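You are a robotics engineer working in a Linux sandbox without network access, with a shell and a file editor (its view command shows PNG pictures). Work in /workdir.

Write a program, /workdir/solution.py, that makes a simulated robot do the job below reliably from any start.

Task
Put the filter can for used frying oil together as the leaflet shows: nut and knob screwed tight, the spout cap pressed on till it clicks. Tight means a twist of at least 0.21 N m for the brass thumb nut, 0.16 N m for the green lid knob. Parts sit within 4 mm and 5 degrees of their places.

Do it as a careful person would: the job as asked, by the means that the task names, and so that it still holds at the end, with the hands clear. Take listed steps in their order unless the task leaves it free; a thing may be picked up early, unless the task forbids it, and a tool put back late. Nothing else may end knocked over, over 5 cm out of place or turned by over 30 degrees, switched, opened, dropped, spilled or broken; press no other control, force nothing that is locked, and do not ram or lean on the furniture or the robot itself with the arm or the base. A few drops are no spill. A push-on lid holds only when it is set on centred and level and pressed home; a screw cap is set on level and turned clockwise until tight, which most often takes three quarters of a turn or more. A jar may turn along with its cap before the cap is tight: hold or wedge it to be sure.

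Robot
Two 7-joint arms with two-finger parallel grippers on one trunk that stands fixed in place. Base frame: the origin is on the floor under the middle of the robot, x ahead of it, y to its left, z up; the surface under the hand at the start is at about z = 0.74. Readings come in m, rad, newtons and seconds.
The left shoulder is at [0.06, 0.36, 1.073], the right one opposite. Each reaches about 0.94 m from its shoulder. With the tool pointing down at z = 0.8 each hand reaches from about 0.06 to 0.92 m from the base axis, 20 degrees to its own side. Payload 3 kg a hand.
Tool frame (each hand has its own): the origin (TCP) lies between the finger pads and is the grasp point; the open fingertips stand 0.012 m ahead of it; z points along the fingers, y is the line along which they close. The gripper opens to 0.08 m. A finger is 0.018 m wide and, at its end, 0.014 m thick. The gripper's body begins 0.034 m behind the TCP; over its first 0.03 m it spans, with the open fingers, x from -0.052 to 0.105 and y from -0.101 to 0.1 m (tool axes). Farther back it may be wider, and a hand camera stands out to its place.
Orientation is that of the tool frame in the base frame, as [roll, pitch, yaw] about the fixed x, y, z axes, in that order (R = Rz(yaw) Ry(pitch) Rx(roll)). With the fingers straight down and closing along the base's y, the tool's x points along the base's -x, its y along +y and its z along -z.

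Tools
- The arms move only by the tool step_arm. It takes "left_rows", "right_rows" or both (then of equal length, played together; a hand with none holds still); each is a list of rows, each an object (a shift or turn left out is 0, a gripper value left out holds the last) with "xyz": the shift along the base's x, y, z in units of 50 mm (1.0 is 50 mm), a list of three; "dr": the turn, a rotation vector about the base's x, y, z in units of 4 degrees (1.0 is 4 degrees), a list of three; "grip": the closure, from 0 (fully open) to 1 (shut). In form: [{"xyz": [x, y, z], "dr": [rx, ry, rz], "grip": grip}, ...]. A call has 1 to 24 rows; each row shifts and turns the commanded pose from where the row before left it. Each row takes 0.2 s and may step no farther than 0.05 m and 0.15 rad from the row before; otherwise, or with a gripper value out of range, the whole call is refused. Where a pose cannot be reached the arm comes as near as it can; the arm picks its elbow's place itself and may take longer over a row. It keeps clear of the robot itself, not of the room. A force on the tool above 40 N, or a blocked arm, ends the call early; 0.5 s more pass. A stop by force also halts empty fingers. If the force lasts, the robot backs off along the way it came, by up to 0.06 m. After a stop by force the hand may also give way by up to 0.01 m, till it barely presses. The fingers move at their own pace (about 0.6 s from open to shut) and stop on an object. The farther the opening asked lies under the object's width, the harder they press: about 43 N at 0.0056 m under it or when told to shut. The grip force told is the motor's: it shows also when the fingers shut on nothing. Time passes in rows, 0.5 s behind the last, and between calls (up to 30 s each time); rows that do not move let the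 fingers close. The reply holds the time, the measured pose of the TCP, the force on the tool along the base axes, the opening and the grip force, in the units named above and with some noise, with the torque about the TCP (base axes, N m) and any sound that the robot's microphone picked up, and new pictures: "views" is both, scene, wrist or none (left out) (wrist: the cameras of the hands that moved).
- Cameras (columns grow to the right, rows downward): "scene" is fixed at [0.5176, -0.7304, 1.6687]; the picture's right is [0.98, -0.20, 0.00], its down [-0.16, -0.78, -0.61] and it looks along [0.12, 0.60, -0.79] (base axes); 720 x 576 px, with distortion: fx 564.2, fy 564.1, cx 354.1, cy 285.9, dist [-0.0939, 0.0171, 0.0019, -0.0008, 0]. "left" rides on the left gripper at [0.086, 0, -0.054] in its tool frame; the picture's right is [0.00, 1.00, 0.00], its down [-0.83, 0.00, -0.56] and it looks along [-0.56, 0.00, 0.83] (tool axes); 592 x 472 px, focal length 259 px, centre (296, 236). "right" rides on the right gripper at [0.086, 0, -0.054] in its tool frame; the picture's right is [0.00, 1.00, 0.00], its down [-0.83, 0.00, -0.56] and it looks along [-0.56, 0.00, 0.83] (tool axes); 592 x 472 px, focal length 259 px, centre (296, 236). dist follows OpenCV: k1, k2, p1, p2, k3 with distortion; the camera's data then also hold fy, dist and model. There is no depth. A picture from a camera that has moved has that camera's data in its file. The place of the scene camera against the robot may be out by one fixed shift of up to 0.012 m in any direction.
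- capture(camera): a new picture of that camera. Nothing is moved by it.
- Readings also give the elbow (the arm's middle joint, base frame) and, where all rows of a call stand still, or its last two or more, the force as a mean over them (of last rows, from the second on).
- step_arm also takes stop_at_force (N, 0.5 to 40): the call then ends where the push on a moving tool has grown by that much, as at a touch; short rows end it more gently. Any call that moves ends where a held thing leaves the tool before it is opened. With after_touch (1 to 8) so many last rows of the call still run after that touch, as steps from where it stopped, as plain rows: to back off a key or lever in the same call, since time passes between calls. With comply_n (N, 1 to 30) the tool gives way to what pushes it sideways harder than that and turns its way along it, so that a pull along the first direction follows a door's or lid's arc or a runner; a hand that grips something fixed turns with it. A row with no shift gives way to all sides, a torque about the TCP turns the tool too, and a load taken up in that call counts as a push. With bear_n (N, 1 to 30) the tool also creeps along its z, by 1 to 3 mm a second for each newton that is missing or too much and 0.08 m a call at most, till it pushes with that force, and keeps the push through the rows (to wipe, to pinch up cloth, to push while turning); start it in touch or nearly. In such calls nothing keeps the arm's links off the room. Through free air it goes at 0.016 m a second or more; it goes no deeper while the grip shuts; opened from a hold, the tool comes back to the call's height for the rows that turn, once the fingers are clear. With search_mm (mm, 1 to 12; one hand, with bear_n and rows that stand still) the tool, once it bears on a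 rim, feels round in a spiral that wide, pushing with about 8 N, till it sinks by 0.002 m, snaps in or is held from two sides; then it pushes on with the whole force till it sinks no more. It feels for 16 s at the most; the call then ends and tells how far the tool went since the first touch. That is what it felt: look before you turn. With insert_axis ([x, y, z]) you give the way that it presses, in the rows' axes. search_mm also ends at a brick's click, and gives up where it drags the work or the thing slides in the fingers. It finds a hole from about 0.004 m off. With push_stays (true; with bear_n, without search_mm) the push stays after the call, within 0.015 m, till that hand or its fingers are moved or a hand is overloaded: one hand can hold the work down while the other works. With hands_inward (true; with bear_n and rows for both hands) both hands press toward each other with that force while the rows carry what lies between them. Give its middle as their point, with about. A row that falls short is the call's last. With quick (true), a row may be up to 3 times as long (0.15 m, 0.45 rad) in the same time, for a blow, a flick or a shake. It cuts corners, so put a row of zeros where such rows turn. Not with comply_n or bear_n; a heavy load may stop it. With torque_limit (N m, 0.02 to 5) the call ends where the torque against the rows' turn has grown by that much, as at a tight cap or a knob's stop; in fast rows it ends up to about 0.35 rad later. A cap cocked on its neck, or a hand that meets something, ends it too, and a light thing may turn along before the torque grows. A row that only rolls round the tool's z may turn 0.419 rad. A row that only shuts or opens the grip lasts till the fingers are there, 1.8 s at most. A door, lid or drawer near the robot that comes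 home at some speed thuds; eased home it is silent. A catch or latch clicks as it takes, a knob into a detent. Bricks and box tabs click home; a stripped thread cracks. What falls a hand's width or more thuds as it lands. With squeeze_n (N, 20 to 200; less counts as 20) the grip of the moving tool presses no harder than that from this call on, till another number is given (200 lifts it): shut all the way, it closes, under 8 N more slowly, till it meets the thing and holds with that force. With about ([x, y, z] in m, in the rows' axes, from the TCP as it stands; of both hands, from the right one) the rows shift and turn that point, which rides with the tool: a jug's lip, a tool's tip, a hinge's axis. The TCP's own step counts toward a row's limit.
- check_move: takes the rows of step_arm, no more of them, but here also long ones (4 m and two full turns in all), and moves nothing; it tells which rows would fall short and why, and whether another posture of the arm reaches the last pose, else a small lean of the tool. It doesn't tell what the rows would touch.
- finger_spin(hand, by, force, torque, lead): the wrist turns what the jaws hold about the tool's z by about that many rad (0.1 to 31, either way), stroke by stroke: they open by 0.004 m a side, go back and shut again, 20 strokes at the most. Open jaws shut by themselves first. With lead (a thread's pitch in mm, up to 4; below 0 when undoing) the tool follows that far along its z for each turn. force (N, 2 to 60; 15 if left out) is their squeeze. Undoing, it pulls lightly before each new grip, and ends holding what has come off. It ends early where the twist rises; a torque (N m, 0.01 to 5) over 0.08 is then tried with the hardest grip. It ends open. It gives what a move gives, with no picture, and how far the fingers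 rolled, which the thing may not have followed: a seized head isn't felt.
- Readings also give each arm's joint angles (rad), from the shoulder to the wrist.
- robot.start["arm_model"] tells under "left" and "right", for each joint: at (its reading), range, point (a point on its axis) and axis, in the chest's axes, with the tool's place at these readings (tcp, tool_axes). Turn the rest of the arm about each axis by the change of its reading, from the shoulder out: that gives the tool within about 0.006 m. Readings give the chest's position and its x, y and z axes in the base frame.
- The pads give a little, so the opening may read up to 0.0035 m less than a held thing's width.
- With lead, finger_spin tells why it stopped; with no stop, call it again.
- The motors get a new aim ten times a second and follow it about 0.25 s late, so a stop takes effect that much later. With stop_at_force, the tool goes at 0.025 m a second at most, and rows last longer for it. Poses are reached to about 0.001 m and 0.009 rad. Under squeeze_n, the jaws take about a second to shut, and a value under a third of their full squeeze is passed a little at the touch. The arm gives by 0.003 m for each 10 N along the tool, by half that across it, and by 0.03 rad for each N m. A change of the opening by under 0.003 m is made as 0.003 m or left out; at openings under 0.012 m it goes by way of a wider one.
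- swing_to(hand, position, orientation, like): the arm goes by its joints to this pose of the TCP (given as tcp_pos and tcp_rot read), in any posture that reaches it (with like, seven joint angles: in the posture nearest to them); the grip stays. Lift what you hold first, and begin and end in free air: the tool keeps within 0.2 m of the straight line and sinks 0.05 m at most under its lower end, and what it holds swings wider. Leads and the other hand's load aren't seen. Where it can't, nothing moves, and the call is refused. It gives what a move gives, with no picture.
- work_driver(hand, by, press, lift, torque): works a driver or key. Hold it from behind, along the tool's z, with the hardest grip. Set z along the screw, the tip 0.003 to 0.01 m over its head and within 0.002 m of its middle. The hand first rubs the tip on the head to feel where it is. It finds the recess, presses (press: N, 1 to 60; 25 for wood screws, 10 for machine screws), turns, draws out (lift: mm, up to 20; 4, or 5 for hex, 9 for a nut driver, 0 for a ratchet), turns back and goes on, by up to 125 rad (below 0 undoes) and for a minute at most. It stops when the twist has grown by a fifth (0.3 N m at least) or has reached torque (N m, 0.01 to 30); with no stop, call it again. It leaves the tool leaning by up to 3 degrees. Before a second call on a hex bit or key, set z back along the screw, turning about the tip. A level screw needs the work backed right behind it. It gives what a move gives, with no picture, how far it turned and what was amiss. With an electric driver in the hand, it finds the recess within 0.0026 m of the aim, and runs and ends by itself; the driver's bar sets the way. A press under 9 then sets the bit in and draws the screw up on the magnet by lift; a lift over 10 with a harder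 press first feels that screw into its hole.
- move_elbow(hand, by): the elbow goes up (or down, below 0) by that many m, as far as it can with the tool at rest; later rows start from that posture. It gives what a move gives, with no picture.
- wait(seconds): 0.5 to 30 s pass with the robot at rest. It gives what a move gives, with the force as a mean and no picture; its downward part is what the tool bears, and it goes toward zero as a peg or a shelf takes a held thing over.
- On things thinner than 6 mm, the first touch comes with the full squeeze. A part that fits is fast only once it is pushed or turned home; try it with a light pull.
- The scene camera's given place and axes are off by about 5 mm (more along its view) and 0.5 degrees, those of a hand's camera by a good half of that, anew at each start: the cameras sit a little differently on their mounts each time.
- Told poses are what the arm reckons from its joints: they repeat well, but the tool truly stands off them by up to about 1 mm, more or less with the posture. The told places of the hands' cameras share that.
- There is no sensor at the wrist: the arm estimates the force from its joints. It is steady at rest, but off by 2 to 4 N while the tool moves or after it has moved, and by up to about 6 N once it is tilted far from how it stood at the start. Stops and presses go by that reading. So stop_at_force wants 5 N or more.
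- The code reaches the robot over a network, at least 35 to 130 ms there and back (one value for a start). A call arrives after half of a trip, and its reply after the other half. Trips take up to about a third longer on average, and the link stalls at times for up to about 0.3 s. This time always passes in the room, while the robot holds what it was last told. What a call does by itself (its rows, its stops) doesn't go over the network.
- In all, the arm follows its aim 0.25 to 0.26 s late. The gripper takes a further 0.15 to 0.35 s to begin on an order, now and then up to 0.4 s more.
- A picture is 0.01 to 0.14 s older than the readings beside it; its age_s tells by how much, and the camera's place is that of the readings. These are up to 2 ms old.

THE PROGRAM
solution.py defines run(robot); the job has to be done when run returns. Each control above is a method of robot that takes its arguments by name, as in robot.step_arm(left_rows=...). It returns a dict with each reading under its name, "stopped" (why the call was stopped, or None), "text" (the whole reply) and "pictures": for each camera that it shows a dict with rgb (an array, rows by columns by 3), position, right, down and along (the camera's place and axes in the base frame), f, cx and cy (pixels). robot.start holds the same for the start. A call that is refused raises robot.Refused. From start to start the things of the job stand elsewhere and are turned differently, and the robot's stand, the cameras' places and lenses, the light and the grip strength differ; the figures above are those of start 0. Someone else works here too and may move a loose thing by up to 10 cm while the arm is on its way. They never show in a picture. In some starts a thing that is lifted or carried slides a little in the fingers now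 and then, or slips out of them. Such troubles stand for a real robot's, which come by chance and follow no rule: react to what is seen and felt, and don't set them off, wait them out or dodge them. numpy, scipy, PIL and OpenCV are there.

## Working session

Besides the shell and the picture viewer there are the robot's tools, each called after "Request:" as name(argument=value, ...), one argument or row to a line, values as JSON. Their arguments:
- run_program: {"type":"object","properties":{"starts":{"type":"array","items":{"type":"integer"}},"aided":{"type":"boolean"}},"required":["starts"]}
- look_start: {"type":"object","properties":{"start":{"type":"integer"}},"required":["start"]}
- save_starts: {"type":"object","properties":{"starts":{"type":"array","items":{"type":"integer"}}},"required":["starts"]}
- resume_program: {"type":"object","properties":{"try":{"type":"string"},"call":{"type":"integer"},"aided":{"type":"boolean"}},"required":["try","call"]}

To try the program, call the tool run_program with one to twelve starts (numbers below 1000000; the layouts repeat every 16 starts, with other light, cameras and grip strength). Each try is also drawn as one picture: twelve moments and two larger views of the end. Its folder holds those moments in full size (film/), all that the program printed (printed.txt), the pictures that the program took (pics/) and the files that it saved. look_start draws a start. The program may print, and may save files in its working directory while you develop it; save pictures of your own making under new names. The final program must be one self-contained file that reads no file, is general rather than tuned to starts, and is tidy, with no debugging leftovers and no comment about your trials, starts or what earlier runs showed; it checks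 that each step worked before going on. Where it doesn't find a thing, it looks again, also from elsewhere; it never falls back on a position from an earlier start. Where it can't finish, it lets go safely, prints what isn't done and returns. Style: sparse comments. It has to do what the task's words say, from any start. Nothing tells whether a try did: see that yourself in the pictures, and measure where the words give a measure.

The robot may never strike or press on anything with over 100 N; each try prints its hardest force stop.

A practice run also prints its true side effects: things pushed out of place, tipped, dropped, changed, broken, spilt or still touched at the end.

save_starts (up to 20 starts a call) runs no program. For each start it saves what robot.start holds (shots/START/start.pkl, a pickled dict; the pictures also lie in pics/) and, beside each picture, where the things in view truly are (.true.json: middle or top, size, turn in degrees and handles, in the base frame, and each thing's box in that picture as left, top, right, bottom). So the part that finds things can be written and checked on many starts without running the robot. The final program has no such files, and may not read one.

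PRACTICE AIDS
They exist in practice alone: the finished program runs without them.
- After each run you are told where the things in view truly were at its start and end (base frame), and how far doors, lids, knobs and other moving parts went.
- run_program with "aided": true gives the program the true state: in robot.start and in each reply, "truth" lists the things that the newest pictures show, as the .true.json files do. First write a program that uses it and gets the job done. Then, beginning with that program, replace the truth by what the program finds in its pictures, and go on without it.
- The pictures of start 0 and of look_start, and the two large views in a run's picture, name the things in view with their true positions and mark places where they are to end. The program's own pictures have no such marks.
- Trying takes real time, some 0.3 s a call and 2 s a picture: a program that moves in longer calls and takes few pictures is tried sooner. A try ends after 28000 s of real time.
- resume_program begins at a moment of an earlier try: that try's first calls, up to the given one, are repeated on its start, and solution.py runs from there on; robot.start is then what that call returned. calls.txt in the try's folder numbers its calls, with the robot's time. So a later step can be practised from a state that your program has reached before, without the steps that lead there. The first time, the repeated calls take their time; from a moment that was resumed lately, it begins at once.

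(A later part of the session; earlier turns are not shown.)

```bash
cd /workdir && cat src/f_arm.py src/g_scene.py
```

```text
# The hand behind its fingers, as boxes in the tool's frame: palm, plug, camera, wrist.
BODY_BOXES = np.array([
    [(-22, -101, -60), (22, 101, -34)], [(-32, -103, -115), (32, 103, -50)], [(-52, -18, -85), (-25, 18, -46)],
    [(25, -10, -95), (75, 10, -60)], [(72, -20, -90), (113, 20, -48)], [(-75, -75, -160), (75, 75, -122)],
    [(-55, -55, -290), (55, 55, -105)]]) * MM
# The forearm as balls: from the wrist toward the elbow, and along the wrist's hinge toward the robot's middle.
FOREARM_BALLS, FOREARM_RADIUS = np.array([(0, 0), (0, 70), (90, 55), (180, 15)]) * MM, 0.068
ROLL_MIDDLE, ROLL_SPAN = -0.785, 2.6

Posture = namedtuple("Posture", "stretch bend roll balls")


def shoulder(name):
    return vec(0.06, 0.36 * SIDE[name], 1.073)


def posture(name, p, R):
    """The arm's stretch, its wrist's bend, its last joint's angle from mid-range and its forearm, with the elbow up."""
    z = R[:, 2]
    neck = p - 0.207 * z - shoulder(name)
    forearm = unit(flat(neck))
    for _ in range(3):
        out = unit(forearm - (forearm @ z) * z)
        wrist = neck - 0.088 * out
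        stretch = norm(wrist)
        dip = np.arccos(min((stretch ** 2 + 0.0476) / (0.7856 * stretch), 1)) + 0.2116 - np.arcsin(wrist[2] / stretch)
        forearm = np.cos(dip) * unit(flat(wrist)) - np.sin(dip) * UP
    roll = SIDE[name] * np.arctan2(-out @ R[:, 1], -out @ R[:, 0])
    balls = shoulder(name) + wrist + FOREARM_BALLS @ [-forearm, SIDE[name] * np.cross(z, out)]
    return Posture(stretch, between(forearm, z) * np.sign(out @ flat(neck)), wrap(roll - ROLL_MIDDLE), balls)


def strain(name, p, R):
    """How awkward a pose is for the arm; infinite where it is out of reach."""
    stretch, bend, roll, _ = posture(name, p, R)
    if not (0.3 < stretch < 0.712 and 0.25 < bend < 2.2 and abs(roll) < ROLL_SPAN):
        return np.inf
    across = -SIDE[name] * (p[1] - 0.1 * R[1, 2])
    return (max(0, (stretch - 0.65) / 0.04, (0.46 - stretch) / 0.08) ** 2 + (max(0, across - 0.1) / 0.06) ** 2
            + (max(0, 0.6 - bend) / 0.3) ** 2 + (roll / ROLL_SPAN) ** 4)


def way(name, start, end, stride):
    """Poses from start to end, turning the way round that the last joint allows."""
    (p0, R0), (p1, R1) = start, end
    lean0, lean1 = (rotvec(swing(-UP, R[:, 2])) for R in (R0, R1))
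    yaw0, yaw1 = bearing(-(rot(-lean0) @ R0)[:, 0]), bearing(-(rot(-lean1) @ R1)[:, 0])
    rolled = SIDE[name] * (posture(name, *end).roll - posture(name, *start).roll)
    turn = rolled + wrap(yaw1 - yaw0 - rolled)
    count = int(max(norm(p1 - p0) / stride, (abs(turn) + norm(lean1 - lean0)) / min(4 * stride, 0.14))) + 1
    return [(p0 + t * (p1 - p0), rot(lean0 + t * (lean1 - lean0)) @ rot((yaw0 + t * turn) * UP) @ DOWN)
            for t in np.linspace(0, 1, count + 1)]


def row(shift=(0, 0, 0), turn=(0, 0, 0)):
    return {"xyz": [float(s) / 0.05 for s in shift], "dr": [float(t) / (4 * DEG) for t in turn]}


def hand_boxes(opening, load=None):
    fingers = FINGER_BOXES[:4] + [0, opening / 2, 0]
    boxes = [fingers, np.sort(fingers * [1, -1, 1], axis=1), BODY_BOXES]
    if load:
        points = load.part.surface(load.hold)
        boxes.append([[points.min(0), points.max(0)]])
    return np.vstack(boxes)


def box_points(boxes, count=2):
    shares = np.array(list(product(np.linspace(0, 1, count), repeat=3)))
    return (boxes[:, :1] + shares * (boxes[:, 1:] - boxes[:, :1])).reshape(-1, 3)


# A held part, its pose in the tool's frame, and the pose that the hand's camera then makes of it.
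Load = namedtuple("Load", "part hold seen")


class Arm:
    """One arm with its gripper and camera."""

    def __init__(self, robot, name, readings):
        self.robot, self.name, self.readings = robot, name, readings
        self.camera = Camera(robot.start["pictures"][name])
        self.load, self.sounds = None, []

    def read(self, key):
        return np.array(self.readings[f"{self.name}_{key}"], float)

    @property
    def p(self):
        return self.read("tcp_pos")

    @property
    def R(self):
        return Rotation.from_euler("xyz", self.read("tcp_rot")).as_matrix()

    @property
    def opening(self):
        return float(self.read("opening"))

    def call(self, control, **arguments):
        try:
            self.readings.update(control(**arguments))
        except self.robot.Refused as refusal:
            raise Trouble(refusal) from refusal
        self.sounds += [line for line in self.readings["text"].splitlines() if line.startswith("heard")]

    def step(self, rows, **options):
        """Plays the rows; returns why they were stopped, if they were."""
        for k in range(0, len(rows), 24):
            self.call(self.robot.step_arm, **{self.name + "_rows": rows[k:k + 24]}, **options)
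            if self.readings["stopped"]:
                break
        stopped = self.readings["stopped"]
        if self.load and self.opening < max(0.5 * MM, grip_for(self.load.part, self.load.hold).width - 6 * MM):
            lost, self.load = self.load.part, None
            raise Lost(f"the {lost.name} slipped out of the fingers")
        return stopped

    def follow(self, poses):
        stopped = self.step([row(p1 - p0, rotvec(R1 @ R0.T)) for (p0, R0), (p1, R1) in zip(poses, poses[1:])])
        if stopped:
            raise Lost(stopped)

    def shift(self, by, stride=0.01):
        self.follow(way(self.name, (self.p, self.R), (self.p + by, self.R), stride))

    def move(self, p, R, within=0.4 * MM, stride=0.02):
        """Goes straight to the pose and takes out what error is left."""
        for _ in range(4):
            if norm(self.p - p) < within and norm(rotvec(R @ self.R.T)) < 12 * within:
                return
            self.follow(way(self.name, (self.p, self.R), (p, R), stride))
        if norm(self.p - p) > within + 2 * MM or norm(rotvec(R @ self.R.T)) > 12 * within + 0.03:
            raise Trouble(f"the {self.name} hand fell short of its aim")

    def feel(self, by, stride=1.5 * MM, force=6):
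        """Shifts the tool until it touches something; returns whether it did."""
        count = int(norm(by) / stride) + 1
        return bool(self.step([row(by / count)] * count, stop_at_force=force))

    def grip(self, opening):
        self.load = None
        self.step([{"grip": float(np.clip(1 - opening / 0.08, 0, 1))}])

    def raise_elbow(self):
        rolled = self.read("joint angles")[6] - ROLL_MIDDLE - posture(self.name, self.p, self.R).roll
        if abs(rolled) > 0.25 or abs(self.read("elbow")[1]) > 0.42:
            self.call(self.robot.move_elbow, hand=self.name, by=0.3)

    def look(self):
        self.step([row()], views="wrist")
        return View(self.readings["pictures"][self.name]["rgb"], self.camera, self.p, self.R, self.opening, self.load)
LEFT_WALL, FRONT_EDGE = 0.57, 0.36
ALOFT = TABLE + 0.06


class Scene:
    """What is known of the things on the table."""

    def __init__(self):
        self.poses, self.fitted = {}, [CAN]
        self.boards, self.leaflet, self.spout = [], None, 0 * UP

    def ground(self, points):
        z = np.full(len(points), TABLE)
        for a, b, _, d in self.boards:
            shares = np.linalg.solve(np.c_[b - a, d - a], (points[:, :2] - a).T)
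            z[((shares > 0) & (shares < 1)).all(0)] = TABLE + BOARD
        return z

    def others(self, part):
        return [(other, pose) for other, pose in self.poses.items() if other is not part]

    def top(self):
        """The uppermost large part of the can as it stands."""
        return [part for part in self.fitted if not part.small][-1]

    def height(self):
        return TABLE + max(part.seat + part.height for part in self.fitted)

    def seat(self, part):
        """Where a part belongs."""
        middle = flat(self.poses[self.top()].foot)
        return Pose(middle + SPOUT_REACH * self.spout * (part in (CAP, SPOUT)) + (TABLE + part.seat) * UP, UP)

    def put_can(self, middle):
        for part in self.fitted:
            self.poses[part] = Pose(flat(middle) + (TABLE + part.seat) * UP, UP)
        if CAP in self.fitted:
            self.poses[CAP] = self.seat(CAP)

    def rides(self, part):
        """Whether the part goes where the can goes."""
        return part in self.fitted or part.lowest(self.poses[part]) > ALOFT

    def shift_can(self, by):
        self.poses = {part: Pose(foot + flat(by) * self.rides(part), axis) for part, (foot, axis) in self.poses.items()}

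    def in_place(self, part):
        """Whether the part is on the can as it is when let go there."""
        if part not in self.poses:
            return False
        off = self.poses[part].foot - self.seat(part).foot
        high = (GRIPS[part].rest if part in THREADS else 0) + 2.5 * MM
        tilt = (8 if part.small else 4) * DEG
        return norm(off[:2]) < 8 * MM and -2.5 * MM < off[2] < high and self.poses[part].tilt() < tilt

    def may_be_at(self, part, pose):
        """Whether the part could have come to rest at that pose."""
        middle, low = part.middle(pose), part.lowest(pose)
        if part is self.top():
            return pose.tilt() < 12 * DEG and abs(low - TABLE - part.seat) < 0.025
        for other, place in self.others(part):
            nested = other.small != part.small or other in self.fitted and CAN in self.poses and not other.small
            if not nested and norm(middle - other.middle(place)) < (0.015 if part.small else 0.04):
                return False
        if low > ALOFT and CAN in self.poses and norm(flat(middle - self.poses[CAN].foot)) > 0.13:
            return False
        beside = self.leaflet and abs(middle[1] - self.leaflet[0][1]) > 0.27
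        return (TABLE - 0.025 < low < self.height() + 0.03 and middle[0] > FRONT_EDGE and abs(middle[1]) < LEFT_WALL
                and self.beyond_leaflet(middle) < (0.12 if beside else 0.02))

    def locate(self, part, views, hint, thorough=True):
        """The score and the pose that explain the pictures best; unless thorough, a small part is on the table."""
        others = self.others(part)

        def possible(pose):
            return self.may_be_at(part, pose)

        if part.small:
            heights = np.arange(0.012, 0.22, 0.015) if thorough else vec((BOARD + part.height) / 2)
            spots = chain([part.middle(hint)] if hint else [], colour_spots(part, views, heights))
            spots = islice((s for s in spots if possible(Pose(s - part.height / 2 * UP, UP))), 5)
            fits = (settle(part, spot, views, self.ground, others, thorough) for spot in spots)
        else:
            guesses = chain([hint] if hint else [], level_poses(part, views, TABLE + part.seat),
                            level_poses(part, views, TABLE + BOARD / 2), rim_poses(part, views))
            fits = islice(rim_fits(part, filter(possible, guesses), views, self.ground, others), 24)
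        best = (0, None)
        for score, pose in fits:
            if score > best[0] and possible(pose):
                best = score, pose
            if best[0] > SURE + 0.06 * (not part.small):
                break
        return best

    def beyond_leaflet(self, points):
        if self.leaflet is None:
            return points[..., 0] - 0.95
        foot, away = self.leaflet
        return (points - foot) @ away

    def cloud(self, without=None):
        """Points on everything that a hand has to keep clear of."""
        return np.vstack([self.can_cloud(without), self.rest_cloud(without)])

    def can_cloud(self, without=None):
        if CAN not in self.poses:
            return np.zeros((0, 3))
        points = [part.surface(pose) for part, pose in self.others(without) if self.rides(part)]
        tubes = self.seat(CAN).foot + np.vstack([SPOUT_LINE, HANDLE_LINE]) @ [self.spout, UP]
        points += [tubes + 0.009 * d for d in np.vstack([np.eye(3), -np.eye(3)])]
        return np.vstack(points + [SPOUT.surface(self.seat(SPOUT))])

    def rest_cloud(self, without=None):
        points = [np.zeros((0, 3))]
        points += [part.surface(pose) for part, pose in self.others(without) if not self.rides(part)]
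        for corners in self.boards:
            shares = np.linspace(0, 1, 50)[:, None, None]
            edge = (corners + shares * (np.roll(corners, 1, 0) - corners)).reshape(-1, 2)
            points.append(np.c_[edge, np.full(len(edge), TABLE + BOARD - 2 * MM)])
        if self.leaflet:
            foot, away = self.leaflet
            rise = 0.5 * away + 0.866 * UP
            points.append([foot - 0.008 * away + s * np.cross(UP, away) + t * rise
                           for s in np.arange(-0.25, 0.251, 0.0125) for t in np.arange(0, 0.33, 0.0125)])
        return np.vstack(points)

    def gap(self, cloud, name, boxes, p, R):
        """The least distance, up to 0.03 m, to anything from the forearm and the boxes at that pose of the tool."""
        balls = posture(name, p, R).balls
        tall = cloud[cloud[:, 2] > balls[:, 2].min() - 0.1]
        arm = min(cdist(tall, balls).min(initial=1), balls[:, 2].min() - TABLE - BOARD) - FOREARM_RADIUS
        local = (cloud - p) @ R
        local = local[((local > boxes[:, 0].min(0) - 0.03) & (local < boxes[:, 1].max(0) + 0.03)).all(1), None]
        outside = np.maximum(np.maximum(boxes[:, 0] - local, local - boxes[:, 1]), 0)
        corners = p + box_points(boxes) @ R.T
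        return min(arm, np.sqrt((outside ** 2).sum(2).min(initial=0.03 ** 2)),
                   (corners[:, 2] - self.ground(corners)).min() + 3 * MM,
                   LEFT_WALL - corners[:, 1].max(), 0.15 - self.beyond_leaflet(corners).max())

    def free_spots(self, part):
        """A few level places, roomy and between the arms, where the part may be put down; each with a cost."""
        cloud = self.cloud(part)
        tall = cloud[:, 2] > TABLE + 0.05
        options, spots = [], []
        for x, y in product(np.arange(FRONT_EDGE + 0.03 + part.radius, 0.72, 0.02), np.arange(-0.4, 0.41, 0.02)):
            distance = norm(cloud[:, :2] - (x, y), axis=1)
            room = distance.min() - part.radius
            if room > 0.012:
                cost = 20 * (0.115 - min(room, 0.05) - 0.5 * min(distance[tall].min(), 0.13)) + 3 * np.hypot(x - 0.5, y)
                options.append((cost, vec(x, y, self.ground(vec(x, y, 0)[None])[0])))
        for cost, spot in sorted(options, key=lambda o: o[0]):
            if len(spots) < 5 and all(norm(spot - other) > 0.07 for _, other in spots):
                spots.append((cost, spot))
        return spots
```

```bash
cd /workdir && cat src/h_plan.py
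```

```text
# How a part is handled. Lengths in m from the part's axis and underside.
#   reach, tips: where the fingertips go; roll: the hand's outward lean along a sloping wall.
#   width: the opening on the part; wide: the opening to come and go with.
#   lean: the most that the hand may lean, about its closing line, when the part is put in.
#   meet, rest: how far above its seat the part first meets the can, and is let go.
Grip = namedtuple("Grip", "reach tips roll width wide lean meet rest")
GRIPS, UNDERSIDE_GRIPS = (
    {part: Grip(*vec(*values) * [MM, MM, DEG, MM, MM, DEG, MM, MM]) for part, values in table.items()} for table in (
        {BOWL: (65.3, 59.5, 0, 2, 30, 12, 30, 0),
         CARTRIDGE: (0, 20.5, 0, 56.7, 67, 3, 41, 13.5),
         NUT: (0, 6.5, 0, 29.5, 44, 3, 12, 8),
         SIEVE: (57.7, 8.8, 13, 4.5, 30, 6, 24, 18),
         LID: (0, 18.5, 0, 25, 42, 26, 8, 0),
         KNOB: (0, 13.5, 0, 30.7, 46, 3, 12, 3),
         CAP: (0, 3, 0, 21, 36, 31, 13, 1)},
        {BOWL: (0, 12, 0, 67, 80, 0, 0, 0),
         LID: (54.8, 4.8, 0, 2, 16, 0, 0, 0)}))
# How far, in degrees, the hand may lean off a large part's axis on its top and on its underside.
MOST_LEAN = {(BOWL, False): 41, (BOWL, True): 56, (SIEVE, False): 1, (LID, False): 41, (LID, True): 41}
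STEEPEST = 68 * DEG
BANDS = {CARTRIDGE: 14 * MM, NUT: 11.5 * MM, KNOB: 21 * MM, CAP: 10 * MM}
# A thumb screw: the height at which it is held, the lead of its thread, and the twist to feel,
# which leaves room for the error of the arm's reading.
Thread = namedtuple("Thread", "held lead twist")
THREADS = {NUT: Thread(19 * MM, 1.25 * MM, 0.35), KNOB: Thread(25 * MM, 0.95 * MM, 0.3)}
HANDLE_WIDTH, HANDLE_WIDE = 0.0145, 0.044
HOVER, DETOUR_COST = 0.05, 10
SLIDES = [vec(x, y, 0) * MM for x in range(-210, 130, 35) for y in range(-90, 100, 30) if x or y]
SPINS = np.arange(24) * 15 * DEG
X, Y = np.eye(3)[:2]
CORNERS = box_points(BODY_BOXES)

Plan = namedtuple("Plan", "cost name hold R")


def lean_of(hold):
    return np.arctan2(hold.axis[0], -hold.axis[2])


def grip_for(part, hold):
    return UNDERSIDE_GRIPS[part] if part in UNDERSIDE_GRIPS and hold.axis[2] > 0 else GRIPS[part]


def pinched(part, hold):
    """The hold once the fingers have shut, which turns the part until it lies flat against their pads."""
    slope = np.sign(hold.foot[1]) * np.tan(grip_for(part, hold).roll) * Y
    return hold.out_of(0 * UP, swing(hold.axis, unit(unit(hold.axis * [1, 0, 1]) + slope)))


def holds(part, pose):
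    """The poses in the tool's frame in which the part can be taken as it rests, each with a cost."""
    for lean in np.arange(-180, 180, 5) * DEG:
        R, below = rot(lean * Y) @ DOWN, abs(lean) > np.pi / 2
        cost = 3 * abs(lean) if stands(pose) else 6 * abs(lean) + 8 * max(0, abs(lean) - STEEPEST)
        if abs(abs(lean) - pose.tilt()) > STEEPEST:
            continue
        if part.small and (not stands(pose) or abs(lean) > 36 * DEG):
            for back, along in product(vec(0, 3.5, 7) * MM, vec(0, 4) * MM):
                toward_hand = (back + max(0, part.radius - 0.022)) * -R[:, 2] + along * np.sign(np.cos(lean)) * UP
                hold = Pose(0 * UP, UP).into(BANDS[part] * UP + toward_hand, R)
                yield cost + (back / 0.006) ** 2 + along / 0.004 + 3 * stands(pose), hold
        elif min(abs(lean), np.pi - abs(lean)) < MOST_LEAN.get((part, below), -1 if below else 36) * DEG:
            grip = (UNDERSIDE_GRIPS if below else GRIPS)[part]
            height = grip.tips + (10.5 * np.cos(lean) + 9 * abs(np.sin(lean)) * np.sign(np.cos(lean))) * MM
            # A rim that is far off may be taken aslant.
            slants = vec(0, 10, 20, 30) * DEG if grip.reach and stands(pose) else [0]
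            for side, slant in product((1, -1) if grip.reach else (1,), slants):
                turn = rot(-side * (grip.roll + slant) * X) @ R
                yield cost + 12 * bool(slant) + 10 * slant, Pose(0 * UP, UP).into(vec(0, side * grip.reach, height), turn)


def grasps(part, pose):
    return [(cost, (name, hold)) for cost, hold in holds(part, pose) for name in SIDE]


def frame(axis, across):
    y = unit(across - (across @ axis) * axis)
    return np.c_[np.cross(y, axis), y, axis]


def tool_poses(hold, pose):
    """Poses of the tool, all round the part's axis, that have the held part at that pose."""
    across = unit(np.cross(UP, pose.axis)) if pose.tilt() > 0.01 else Y
    there, held = frame(pose.axis, across), frame(hold.axis, Y)
    turns = [there @ rot(spin * UP) @ held.T for spin in SPINS]
    return [(pose.foot - R @ hold.foot, R) for R in turns]


def tool_pose(hold, pose, near):
    """The pose of the tool, turned least from near, that has the held part at that pose."""
    R = swing(near @ hold.axis, pose.axis) @ near
    return pose.foot - R @ hold.foot, R


def cheapest(options, extra):
    """The (cost, option) that is cheapest once extra(option), which is never negative, is added."""
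    best = (np.inf, None)
    for cost, option in sorted(options, key=lambda o: o[0]):
        if cost >= best[0]:
            break
        best = min(best, (cost + extra(option), option), key=lambda b: b[0])
    return best


class Planner:
    """Chooses hands and their poses by reach and room."""

    def __init__(self, scene, cloud):
        self.scene, self.cloud = scene, cloud

    def tightness(self, name, boxes, poses, least, ample=0.012):
        cost = 0
        for p, R in poses:
            gap = self.scene.gap(self.cloud, name, boxes, p, R)
            if gap < least:
                return np.inf
            cost = max(cost, 2 * max(0, 1 - gap / ample) ** 2)
        return cost

    def reach(self, name, part, hold, pose, least=2.5 * MM, bias=lambda p, R: 0):
        """The cost and the turn of the tool with which that hand best has the part at that pose."""
        boxes = hand_boxes(grip_for(part, hold).wide)
        options = [(strain(name, p, R) + strain(name, p - HOVER * R[:, 2], R) + bias(p, R), (p, R))
                   for p, R in tool_poses(hold, pose)
                   if -R[2, 2] > np.cos(STEEPEST) and p[2] + (CORNERS @ R[2]).min() > TABLE]
        cost, best = cheapest(options, lambda o: self.tightness(
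            name, boxes, [(o[0] - back * o[1][:, 2], o[1]) for back in (0, 0.02, HOVER)], least))
        return cost, best and best[1]

    def put_in(self, name, part, hold):
        """The cost and the turn of the tool for putting the held part into its place."""
        if abs(lean_of(hold)) > GRIPS[part].lean:
            return np.inf, None
        # The cap's hand comes from the spout's side with its camera low, which leaves room for the other hand.
        if part is CAP and (SIDE[name] * self.scene.spout[1] < 0 or lean_of(hold) > 0):
            return np.inf, None
        pose = Pose(self.scene.seat(part).at(GRIPS[part].rest + 8 * MM * (part is SIEVE)), UP)
        # A part that is screwed on starts with the wrist wound back.
        return self.reach(name, part, hold, pose, 0.1 * MM,
                          lambda p, R: 2 * (part in THREADS) * (1 - SIDE[name] * posture(name, p, R).roll / ROLL_SPAN))

    def put_down(self, name, part, hold, spots):
        """The cost and the tool's pose for leaving the held part at one of the spots, as upright as may be."""
        lean, boxes, best = lean_of(hold), hand_boxes(grip_for(part, hold).wide), (np.inf, None)
        least = max(0, abs(lean) - STEEPEST)
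        for tip in np.arange(least, min(abs(lean), 112 * DEG if part.small else 82 * DEG) + 0.01, 5 * DEG):
            level = swing(DOWN @ rot(np.sign(lean) * tip * Y) @ hold.axis, UP) @ DOWN
            pose = hold.out_of(0 * UP, level)
            offset = -flat(part.middle(pose)) - part.lowest(pose) * UP
            if 8 * (tip - least) < best[0] and offset[2] + (CORNERS @ level[2]).min() > 0:
                options = [(cost + 8 * (tip - least) + strain(name, p, R) + strain(name, p + 0.1 * UP, R), (p, R))
                           for (cost, spot), turn in product(spots, rot(SPINS[::2, None] * UP))
                           for p, R in [(spot + turn @ offset, turn @ level)]]
                best = min(best, cheapest(options, lambda o: self.tightness(
                    name, boxes, [(o[0] + 3 * MM * UP - back * o[1][:, 2], o[1]) for back in (0, HOVER)], 3 * MM)),
                    key=lambda b: b[0])
        return best

    def direct(self, part, pose, options):
        """The best way to take the part that lets the same hand put it in."""
        def total(option):
            name, hold = option
            cost = self.put_in(name, part, pinched(part, hold))[0]
            return cost if cost == np.inf else cost + self.reach(name, part, hold, pose)[0]

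        cost, best = cheapest(options, total)
        return best and Plan(cost, *best, self.reach(best[0], part, best[1], pose)[1])

    def detour(self, part, pose, options):
        """The best way to take the part so as to put it down again where it can be taken better."""
        spots = self.good_spots(part)

        def total(option):
            name, hold = option
            cost = self.reach(name, part, hold, pose)[0]
            return cost if cost == np.inf else cost + self.put_down(name, part, pinched(part, hold), spots)[0]

        cost, best = cheapest(options if spots else [], total)
        return best and Plan(cost + DETOUR_COST, *best, self.reach(best[0], part, best[1], pose)[1])

    def good_spots(self, part):
        """The free spots from which the part can go straight into its place."""
        return [(cost, spot) for cost, spot in self.scene.free_spots(part)
                if self.direct(part, Pose(spot, UP), grasps(part, Pose(spot, UP)))]

    def take(self, part, options=None):
        pose = self.scene.poses[part]
        options = options or grasps(part, pose)
        plan = self.direct(part, pose, options)
        if self.scene.in_place(part) or plan and plan.cost < DETOUR_COST:
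            return plan
        return min(filter(None, (plan, self.detour(part, pose, options))), key=lambda p: p.cost, default=None)

    def freeing_shift(self, part):
        """The nearest shift of the can after which the part can be taken and put in; or None."""
        scene, pose = self.scene, self.scene.poses[part]
        bare = Planner(scene, scene.rest_cloud(part))
        usable = ((cost, (name, hold)) for cost, (name, hold) in sorted(grasps(part, pose), key=lambda o: o[0])
                  if scene.rides(part) or bare.reach(name, part, hold, pose)[0] < np.inf)
        options = list(islice(usable, 40))

        def helpful():
            for shift in sorted(SLIDES, key=norm):
                trial = copy(scene)
                trial.shift_can(shift)
                plan = self.slide(shift) and Planner(trial, trial.cloud(part)).take(part, options)
                if plan:
                    yield plan.cost + 20 * norm(shift), shift

        return cheapest(islice(helpful(), 6), lambda _: 0)[1] if options else None

    def slide(self, shift, names=SIDE):
        """The hand, and its pose on the can's handle, with which the can slides freely by shift; or None."""
        scene, boxes = self.scene, hand_boxes(HANDLE_WIDE)
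        steps = np.linspace(0, 1, int(norm(shift) / 0.01) + 2)[1:, None] * shift
        rest, can = cKDTree(scene.rest_cloud()), scene.can_cloud()
        room = [rest.query(can + step, distance_upper_bound=0.02)[0].min() for step in steps]
        if min(room) < min(0.008, rest.query(can)[0].min()):
            return None
        options = []
        for name, lean, half_turn in product(names, vec(30, 40, 50, 60) * DEG, (0, np.pi)):
            R = rot(lean * np.cross(scene.spout, UP)) @ rot((bearing(scene.spout) + half_turn) * UP) @ DOWN
            p = scene.seat(CAN).foot + (68 * UP - 82 * scene.spout) * MM - 0.025 * R[:, 2]
            poses = [(p - HOVER * R[:, 2], R), (p, R), (p + shift, R)]
            options.append((lean + sum(strain(name, *pose) for pose in poses), (name, p, R)))
        clear = Planner(scene, rest.data)

        def tight(option):
            name, p, R = option
            return (self.tightness(name, BODY_BOXES, [(p, R)], 3 * MM)
                    + clear.tightness(name, boxes, [(p + step, R) for step in [-HOVER * R[:, 2], *steps]], 5 * MM))

        return cheapest(options, tight)[1]

    def vantage(self, arm, part, pose, eyes, lowest, slant):
        """A pose of the hand from which the part shows well, from another side than from the eyes."""
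        middle, boxes = part.middle(pose), hand_boxes(arm.opening, arm.load)
        outward, corners = unit(flat(middle - shoulder(arm.name))), box_points(boxes)
        others = self.scene.others(part)
        options = []
        for yaw, lean, aim in product(SPINS[::2], vec(0, 15, 30) * DEG, vec(34, 19, 4) * DEG):
            R = rot(lean * np.cross(outward, UP)) @ rot(yaw * UP) @ DOWN
            line = R @ vec(np.sin(aim), 0, -np.cos(aim))
            low = (corners - LENS) @ R[2]
            nearest = max(0.15 + 1.1 * part.radius, (lowest - middle[2] - low.min()) / line[2])
            for distance in (nearest, nearest + 0.06):
                p = middle + distance * line - R @ LENS
                cost = strain(arm.name, p, R) + 8 * distance + lean + 4 * (between(line, UP) - slant) ** 2
                cost += sum(3 * max(0, 1 - between(line, unit(eye - middle)) / 0.9) for eye in eyes)
                cost += 0.15 * norm(rotvec(R @ arm.R.T)) + 2 * (1 - abs(unit(flat(line)) @ pose.axis)) * (not stands(pose))
                options.append((cost, (p, R)))

        def hidden(option):
            tight = self.tightness(arm.name, boxes, [option], 0.015, 0.03)
            if tight == np.inf:
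                return tight
            sight = Sight(arm.camera, *option, arm.opening, arm.load)
            points = part.contour(pose, sight.eye, 0.012)[0]
            points = points[~part.hides(pose, points, sight.eye)]
            seen = sight.shows(points)
            for other, place in others:
                seen &= ~other.hides(place, points, sight.eye)
            return tight + 5 * (1 - seen.mean())

        return cheapest(options, hidden)[1]
```

```bash
cd /workdir && sed -n 1,290p src/i_job.py
```

```text
MATES = {BOWL: CAN, CARTRIDGE: BOWL, NUT: BOWL, SIEVE: BOWL, LID: SIEVE, KNOB: LID, CAP: SPOUT}
TIPPED = rot(14 * DEG * Y) @ DOWN
# Where each hand looks from, turned how far inward and with which opening: first, and while something is missing.
STATIONS = [[(0.56, 0.24, 0, 0.08), (0.7, 0.24, 0, 0.04), (0.45, 0.38, 0, 0.06)],
            [(0.76, 0.17, 90, 0.08), (0.55, 0.2, 90, 0.08)],
            [(0.42, 0.05, 0, 0.08), (0.62, 0.03, 0, 0.08), (0.66, 0.4, 0, 0.08)]]


def downward(R):
    """The way in which a held part slides between the pads, in the tool's frame."""
    return unit(R[2] * [-1, 0, -1])


def held_pose(part, hold, view):
    """The score and the pose, in the tool's frame, that the hand's camera makes of the held part."""
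    view = copy(view)
    view.load = None
    p, R = view.tool
    give, lean = (2 * MM, (3 if grip_for(part, hold).reach else 0.5) * MM, 2 * MM), (0.04, 0.15, 0.04)
    found = []
    for turn, sink in product(vec(0, -8, 8) * DEG, vec(0, 4, 8, 12, 16) * MM):
        guess = hold.out_of(sink * downward(R), rot(turn * Y)).out_of(p, R)
        pose = fit(part, guess, [view], give=give, lean=lean, axes=R, reaches=(8, 6, 4, 3, 2, 2))
        found.append((quality(part, pose, [view]) - 0.1 * bool(turn or sink), pose.into(p, R)))
    return max(found, key=lambda f: f[0])


class Job:
    def __init__(self, robot):
        readings = dict(robot.start)
        self.arms = {name: Arm(robot, name, readings) for name in SIDE}
        self.scene, self.calibrated = Scene(), False
        self.fastened, self.sightings, self.misses = set(), {}, 0

    def planner(self, part=None, arm=None):
        """A planner that keeps clear of all but the part and, for one arm, of the other hand."""
        clouds = [self.scene.cloud(part)]
        if arm:
            other = self.arms[OTHER[arm.name]]
            clouds.append(other.p + box_points(hand_boxes(other.opening), 5) @ other.R.T)
        return Planner(self.scene, np.vstack(clouds))

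    # Getting about

    def travel(self, arm, p, R, within=3 * MM):
        """Goes up, across and down, as high as it takes to pass over everything."""
        boxes, levels = hand_boxes(arm.opening, arm.load), np.arange(max(arm.p[2], p[2]), 1.25, 0.015)
        # The robot keeps its hands apart by itself if no way is well clear of the other one.
        for planner, level in product((self.planner(arm=arm), self.planner()), levels):
            stops = [(arm.p, arm.R), (flat(arm.p) + level * UP, arm.R), (flat(p) + level * UP, R)]
            if planner.tightness(arm.name, boxes, way(arm.name, stops[1], stops[2], 0.025), 0.01) < np.inf:
                break
        else:
            raise Trouble(f"the {arm.name} hand has no clear way")
        # Below the can's top the hand feels its way down, since things may have been moved.
        safe = self.scene.height() + 0.01 - (box_points(boxes) @ R[2]).min()
        stops.append((flat(p) + np.clip(safe, p[2], level) * UP, R))
        stride = 0.025 if arm.load else 0.04
        arm.follow([pose for a, b in zip(stops, stops[1:]) for pose in way(arm.name, a, b, stride)])
        arm.raise_elbow()
        if arm.p[2] > p[2] + 5 * MM and arm.feel(p - arm.p, 5 * MM, 9):
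            arm.shift(0.04 * UP)
            raise Lost(f"something is in the {arm.name} hand's way")
        arm.move(p, R, within)

    def park(self, arm):
        p = vec(0.52, 0.42 * SIDE[arm.name], 1.15)
        if norm(arm.p - p) > 0.02:
            self.travel(arm, p, rot(-SIDE[arm.name] * 80 * DEG * UP) @ DOWN, 0.02)

    def use(self, name):
        self.park(self.arms[OTHER[name]])
        return self.arms[name]

    # Looking

    def survey(self, wanted, views):
        """Looks over the whole table for the can and the loose parts, from more places if need be."""
        scene = self.scene
        self.sightings.clear()
        for stations in STATIONS:
            for name in SIDE:
                arm = self.use(name)
                for x, y, yaw, opening in stations:
                    self.travel(arm, vec(x, y * SIDE[name], 1.1), rot(-SIDE[name] * yaw * DEG * UP) @ TIPPED, 0.02)
                    if not arm.load:
                        arm.grip(opening)
                    views.append(arm.look())
            if stations is STATIONS[1] and CAN in scene.poses:
                views += self.look_at(arm, scene.top(), scene.poses[scene.top()], 0.1)
            if not self.calibrated:
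                for arm in self.arms.values():
                    arm.camera.calibrate([view for view in views if view.camera is arm.camera])
                boards = [find_board(views, colour) for colour in ("purple board", "green board")]
                scene.boards, scene.leaflet = [b for b in boards if b is not None], find_leaflet(views)
                self.calibrated = True
            score = self.identify(views, wanted)
            if score > LIKE_ENOUGH + 0.07:
                return
        if not score or wanted not in scene.poses and not self.holder():
            raise Lost(f"the {wanted.name if score else 'can'} is not to be seen")

    def identify(self, views, wanted):
        """Finds the can and the loose parts; returns how sure the wanted one is, or 0 if the can is not found."""
        scene, top, held = self.scene, self.scene.top(), self.holder() and self.holder().load.part
        loose = [part for part in sorted(STEPS, key=lambda part: -part.radius)
                 if part not in scene.fitted and part not in self.fastened and part is not held]
        known, scene.poses, scores = scene.poses, {}, {}

        def find(part, least):
            if part not in scene.poses:
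                scores[part], pose = scene.locate(part, views, known.get(part), part is wanted)
                scene.poses.update({part: pose} if scores[part] > least else {})

        for least, part in product((SURE, LIKE_ENOUGH), [top] + [part for part in loose if not part.small]):
            find(part, least)
        can = scene.poses.get(top)
        # The part whose turn it is may have come to rest on the can and hide its top.
        if not can and wanted in scene.poses and scene.rides(wanted):
            can = scene.poses[wanted] if scene.poses[wanted].tilt() < 4 * DEG else known.get(top)
        if not can:
            scene.poses = known
            return 0
        self.note_can(can.foot, views)
        scene.poses.update({part: scene.seat(part) for part in self.fastened})
        for part in sorted((part for part in loose if part.small), key=lambda part: part is wanted):
            find(part, LIKE_ENOUGH)
        # What is out of sight is still kept clear of, and looked for first, where it was.
        scene.poses.update({part: known[part] for part in loose if part in known and part not in scene.poses})
        return max(scores[wanted], 0.01) if wanted in loose else 1

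    def note_can(self, middle, views):
        scene = self.scene
        covers = [(part, Pose(flat(middle) + (TABLE + part.seat) * UP, UP)) for part in scene.fitted if not part.small]
        scene.spout = find_spout(flat(middle) + TABLE * UP, views, covers, scene.spout)
        scene.put_can(middle)

    def look_at(self, arm, part, pose, slant=0.55):
        """Two close pictures of the part from different sides."""
        planner, views = self.planner(arm=arm), []
        over_can = norm(flat(pose.foot - self.scene.seat(CAN).foot)) < 0.12 and pose.foot[2] > TABLE + 0.05
        lowest = self.scene.height() + 0.02 if over_can or part is CAN else TABLE + 0.06
        for _ in range(2):
            vantage = planner.vantage(arm, part, pose, [view.eye for view in views], lowest, slant)
            if vantage is None:
                raise Trouble(f"the {arm.name} hand cannot get a look at the {part.name}")
            self.travel(arm, *vantage)
            views.append(arm.look())
        return views

    def check_seen(self, part, pose, views):
        others = self.scene.others(part)
        for view in views:
            found = support(part, pose, [view], others)
            if len(found) > 12 and found.mean() < 0.33:
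                raise Lost(f"the {part.name} is not where it was", views[-1:])

    def measure_loose(self, part, views, anew):
        """Fits a part that lies about, where it was or, if anew, wherever and however it shows best."""
        scene, others = self.scene, self.scene.others(part)
        guess = scene.poses.pop(part)
        if anew:
            score, guess = scene.locate(part, views, guess)
            if score < LIKE_ENOUGH:
                raise Lost(f"the {part.name} is not where it was", views[-1:])
        pose = levelled(part, fit(part, guess, views, others, give=(0.005, 0.005, 0.003)), views, scene.ground, others)
        self.check_seen(part, pose, views)
        scene.poses[part] = pose
        return pose

    def measure_level(self, part, guess, views):
        """Fits a part of the can that stands level at a known height."""
        scene = self.scene
        pose = shift_to_fit(part, guess, views, scene.others(part), 0.01)
        pose = fit(part, pose, views, scene.others(part), give=(0.005, 0.005, 0.7 * MM), lean=(0.005,) * 3)
        self.check_seen(part, pose, views)
        return pose

    def measure_top(self, views):
        scene, top = self.scene, self.scene.top()
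        scene.put_can(shift_to_fit(top, scene.poses[top], views, (), 0.01).foot)
        pose = self.measure_level(top, scene.poses[top], views)
        scene.put_can(pose.foot)
        return pose

    def measure_can(self, views):
        """Follows small shifts and turns of the can."""
        self.note_can(self.measure_top(views).foot, views)

    def measure_mate(self, part, views):
        """Where the part is to go, by what it goes onto."""
        scene = self.scene
        if part is CAP:
            pose = self.measure_level(SPOUT, scene.seat(SPOUT), views)
            scene.spout = unit(flat(pose.foot - scene.seat(CAN).foot))
        else:
            pose = self.measure_top(views)
        return Pose(flat(pose.at(part.seat + GRIPS[part].meet - MATES[part].seat)) + (TABLE + part.seat) * UP, UP)

    def check_load(self, arm, view):
        """Follows the held part if it has slid in the fingers; returns whether the picture bears the hold out."""
        part, hold, seen = arm.load
        score, now = held_pose(part, seen, view)
        if score < 0.25:
            return False
        # One picture tells little of a small part's distance, so only its shift across the line of sight counts.
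        across, down = unit(np.cross(Y, part.middle(seen) - LENS)), downward(arm.R)
        slid, share = (part.middle(now) - part.middle(seen)) @ across, down @ across
        if not part.small:
            arm.load = view.load = Load(part, now, now)
        elif abs(slid) > 1.3 * MM and abs(share) > 0.3:
            axis = swing(seen.axis, now.axis) @ hold.axis if between(seen.axis, now.axis) > 9 * DEG else hold.axis
            arm.load = view.load = Load(part, Pose(part.middle(hold) + slid / share * down - axis * part.height / 2, axis), now)
        return True

    # Taking up and putting down

    def holder(self):
        return next((arm for arm in self.arms.values() if arm.load), None)

    def plan(self, part):
        plan = self.planner(part).take(part)
        if not plan:
            self.make_room(part)
            raise Lost(f"the can had to be moved for the {part.name}")
        return plan

    def close_in(self, arm, p, R, name):
        """Brings the open fingers round the thing from just behind it, feeling for anything in the way."""
        arm.move(p - 0.03 * R[:, 2], R)
        if arm.feel(p - arm.p, 3 * MM) and norm(arm.p - p) > 2 * MM:
            arm.shift(-HOVER * R[:, 2])
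            raise Lost(f"the fingers met something on their way to the {name}")
        arm.move(p, R)

    def clasp(self, arm, width, wide, name):
        arm.grip(0)
        if not max(0.6 * MM, width - 2.5 * MM) < arm.opening < width + 2.5 * MM:
            arm.grip(wide)
            arm.shift(-HOVER * arm.R[:, 2])
            raise Lost(f"the grip on the {name} is wrong")

    def take_handle(self, arm, shift):
        """Grips the can's handle so that the can may then slide by shift."""
        aim = self.planner().slide(shift, [arm.name])
        if aim is None:
            raise Trouble("the can's handle is out of reach")
        _, p, R = aim
        arm.grip(HANDLE_WIDE)
        self.travel(arm, p - HOVER * R[:, 2], R)
        self.close_in(arm, p, R, "handle")
        self.clasp(arm, HANDLE_WIDTH, HANDLE_WIDE, "handle")

    def leave_handle(self, arm):
        arm.grip(HANDLE_WIDE)
        arm.shift(-HOVER * arm.R[:, 2])

    def make_room(self, part):
        """Slides the can by its handle to the nearest place at which the part can be taken and put in."""
        scene, planner = self.scene, self.planner()
        shift = planner.freeing_shift(part)
        if shift is None:
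            raise Lost(f"neither hand can take the {part.name}")
        arm = self.use(planner.slide(shift)[0])
        arm.grip(0.08)
        self.measure_can(self.look_at(arm, scene.top(), scene.poses[scene.top()]))
        self.take_handle(arm, shift)
        start = arm.p
        arm.feel(shift, 5 * MM, 18)
        scene.shift_can(arm.p - start)
        self.leave_handle(arm)

    def pick(self, part):
        scene, name = self.scene, self.plan(part).name
        if part is CAP and SPOUT not in self.sightings:
            arm = self.use("left" if scene.spout[1] > 0 else "right")
            arm.grip(0.08)
            views = self.look_at(arm, SPOUT, scene.seat(SPOUT))
            self.measure_can(views)
            self.measure_mate(CAP, views)
            self.sightings[SPOUT] = views
        arm = self.use(name)
        arm.grip(0.08)
        views = self.look_at(arm, part, scene.poses[part])
        pose = self.measure_loose(part, views, anew=True)
        if scene.in_place(part):
            return
        _, name, hold, R = self.plan(part)
        arm, grip = self.use(name), grip_for(part, hold)
        p, R = tool_pose(hold, pose, R)
```

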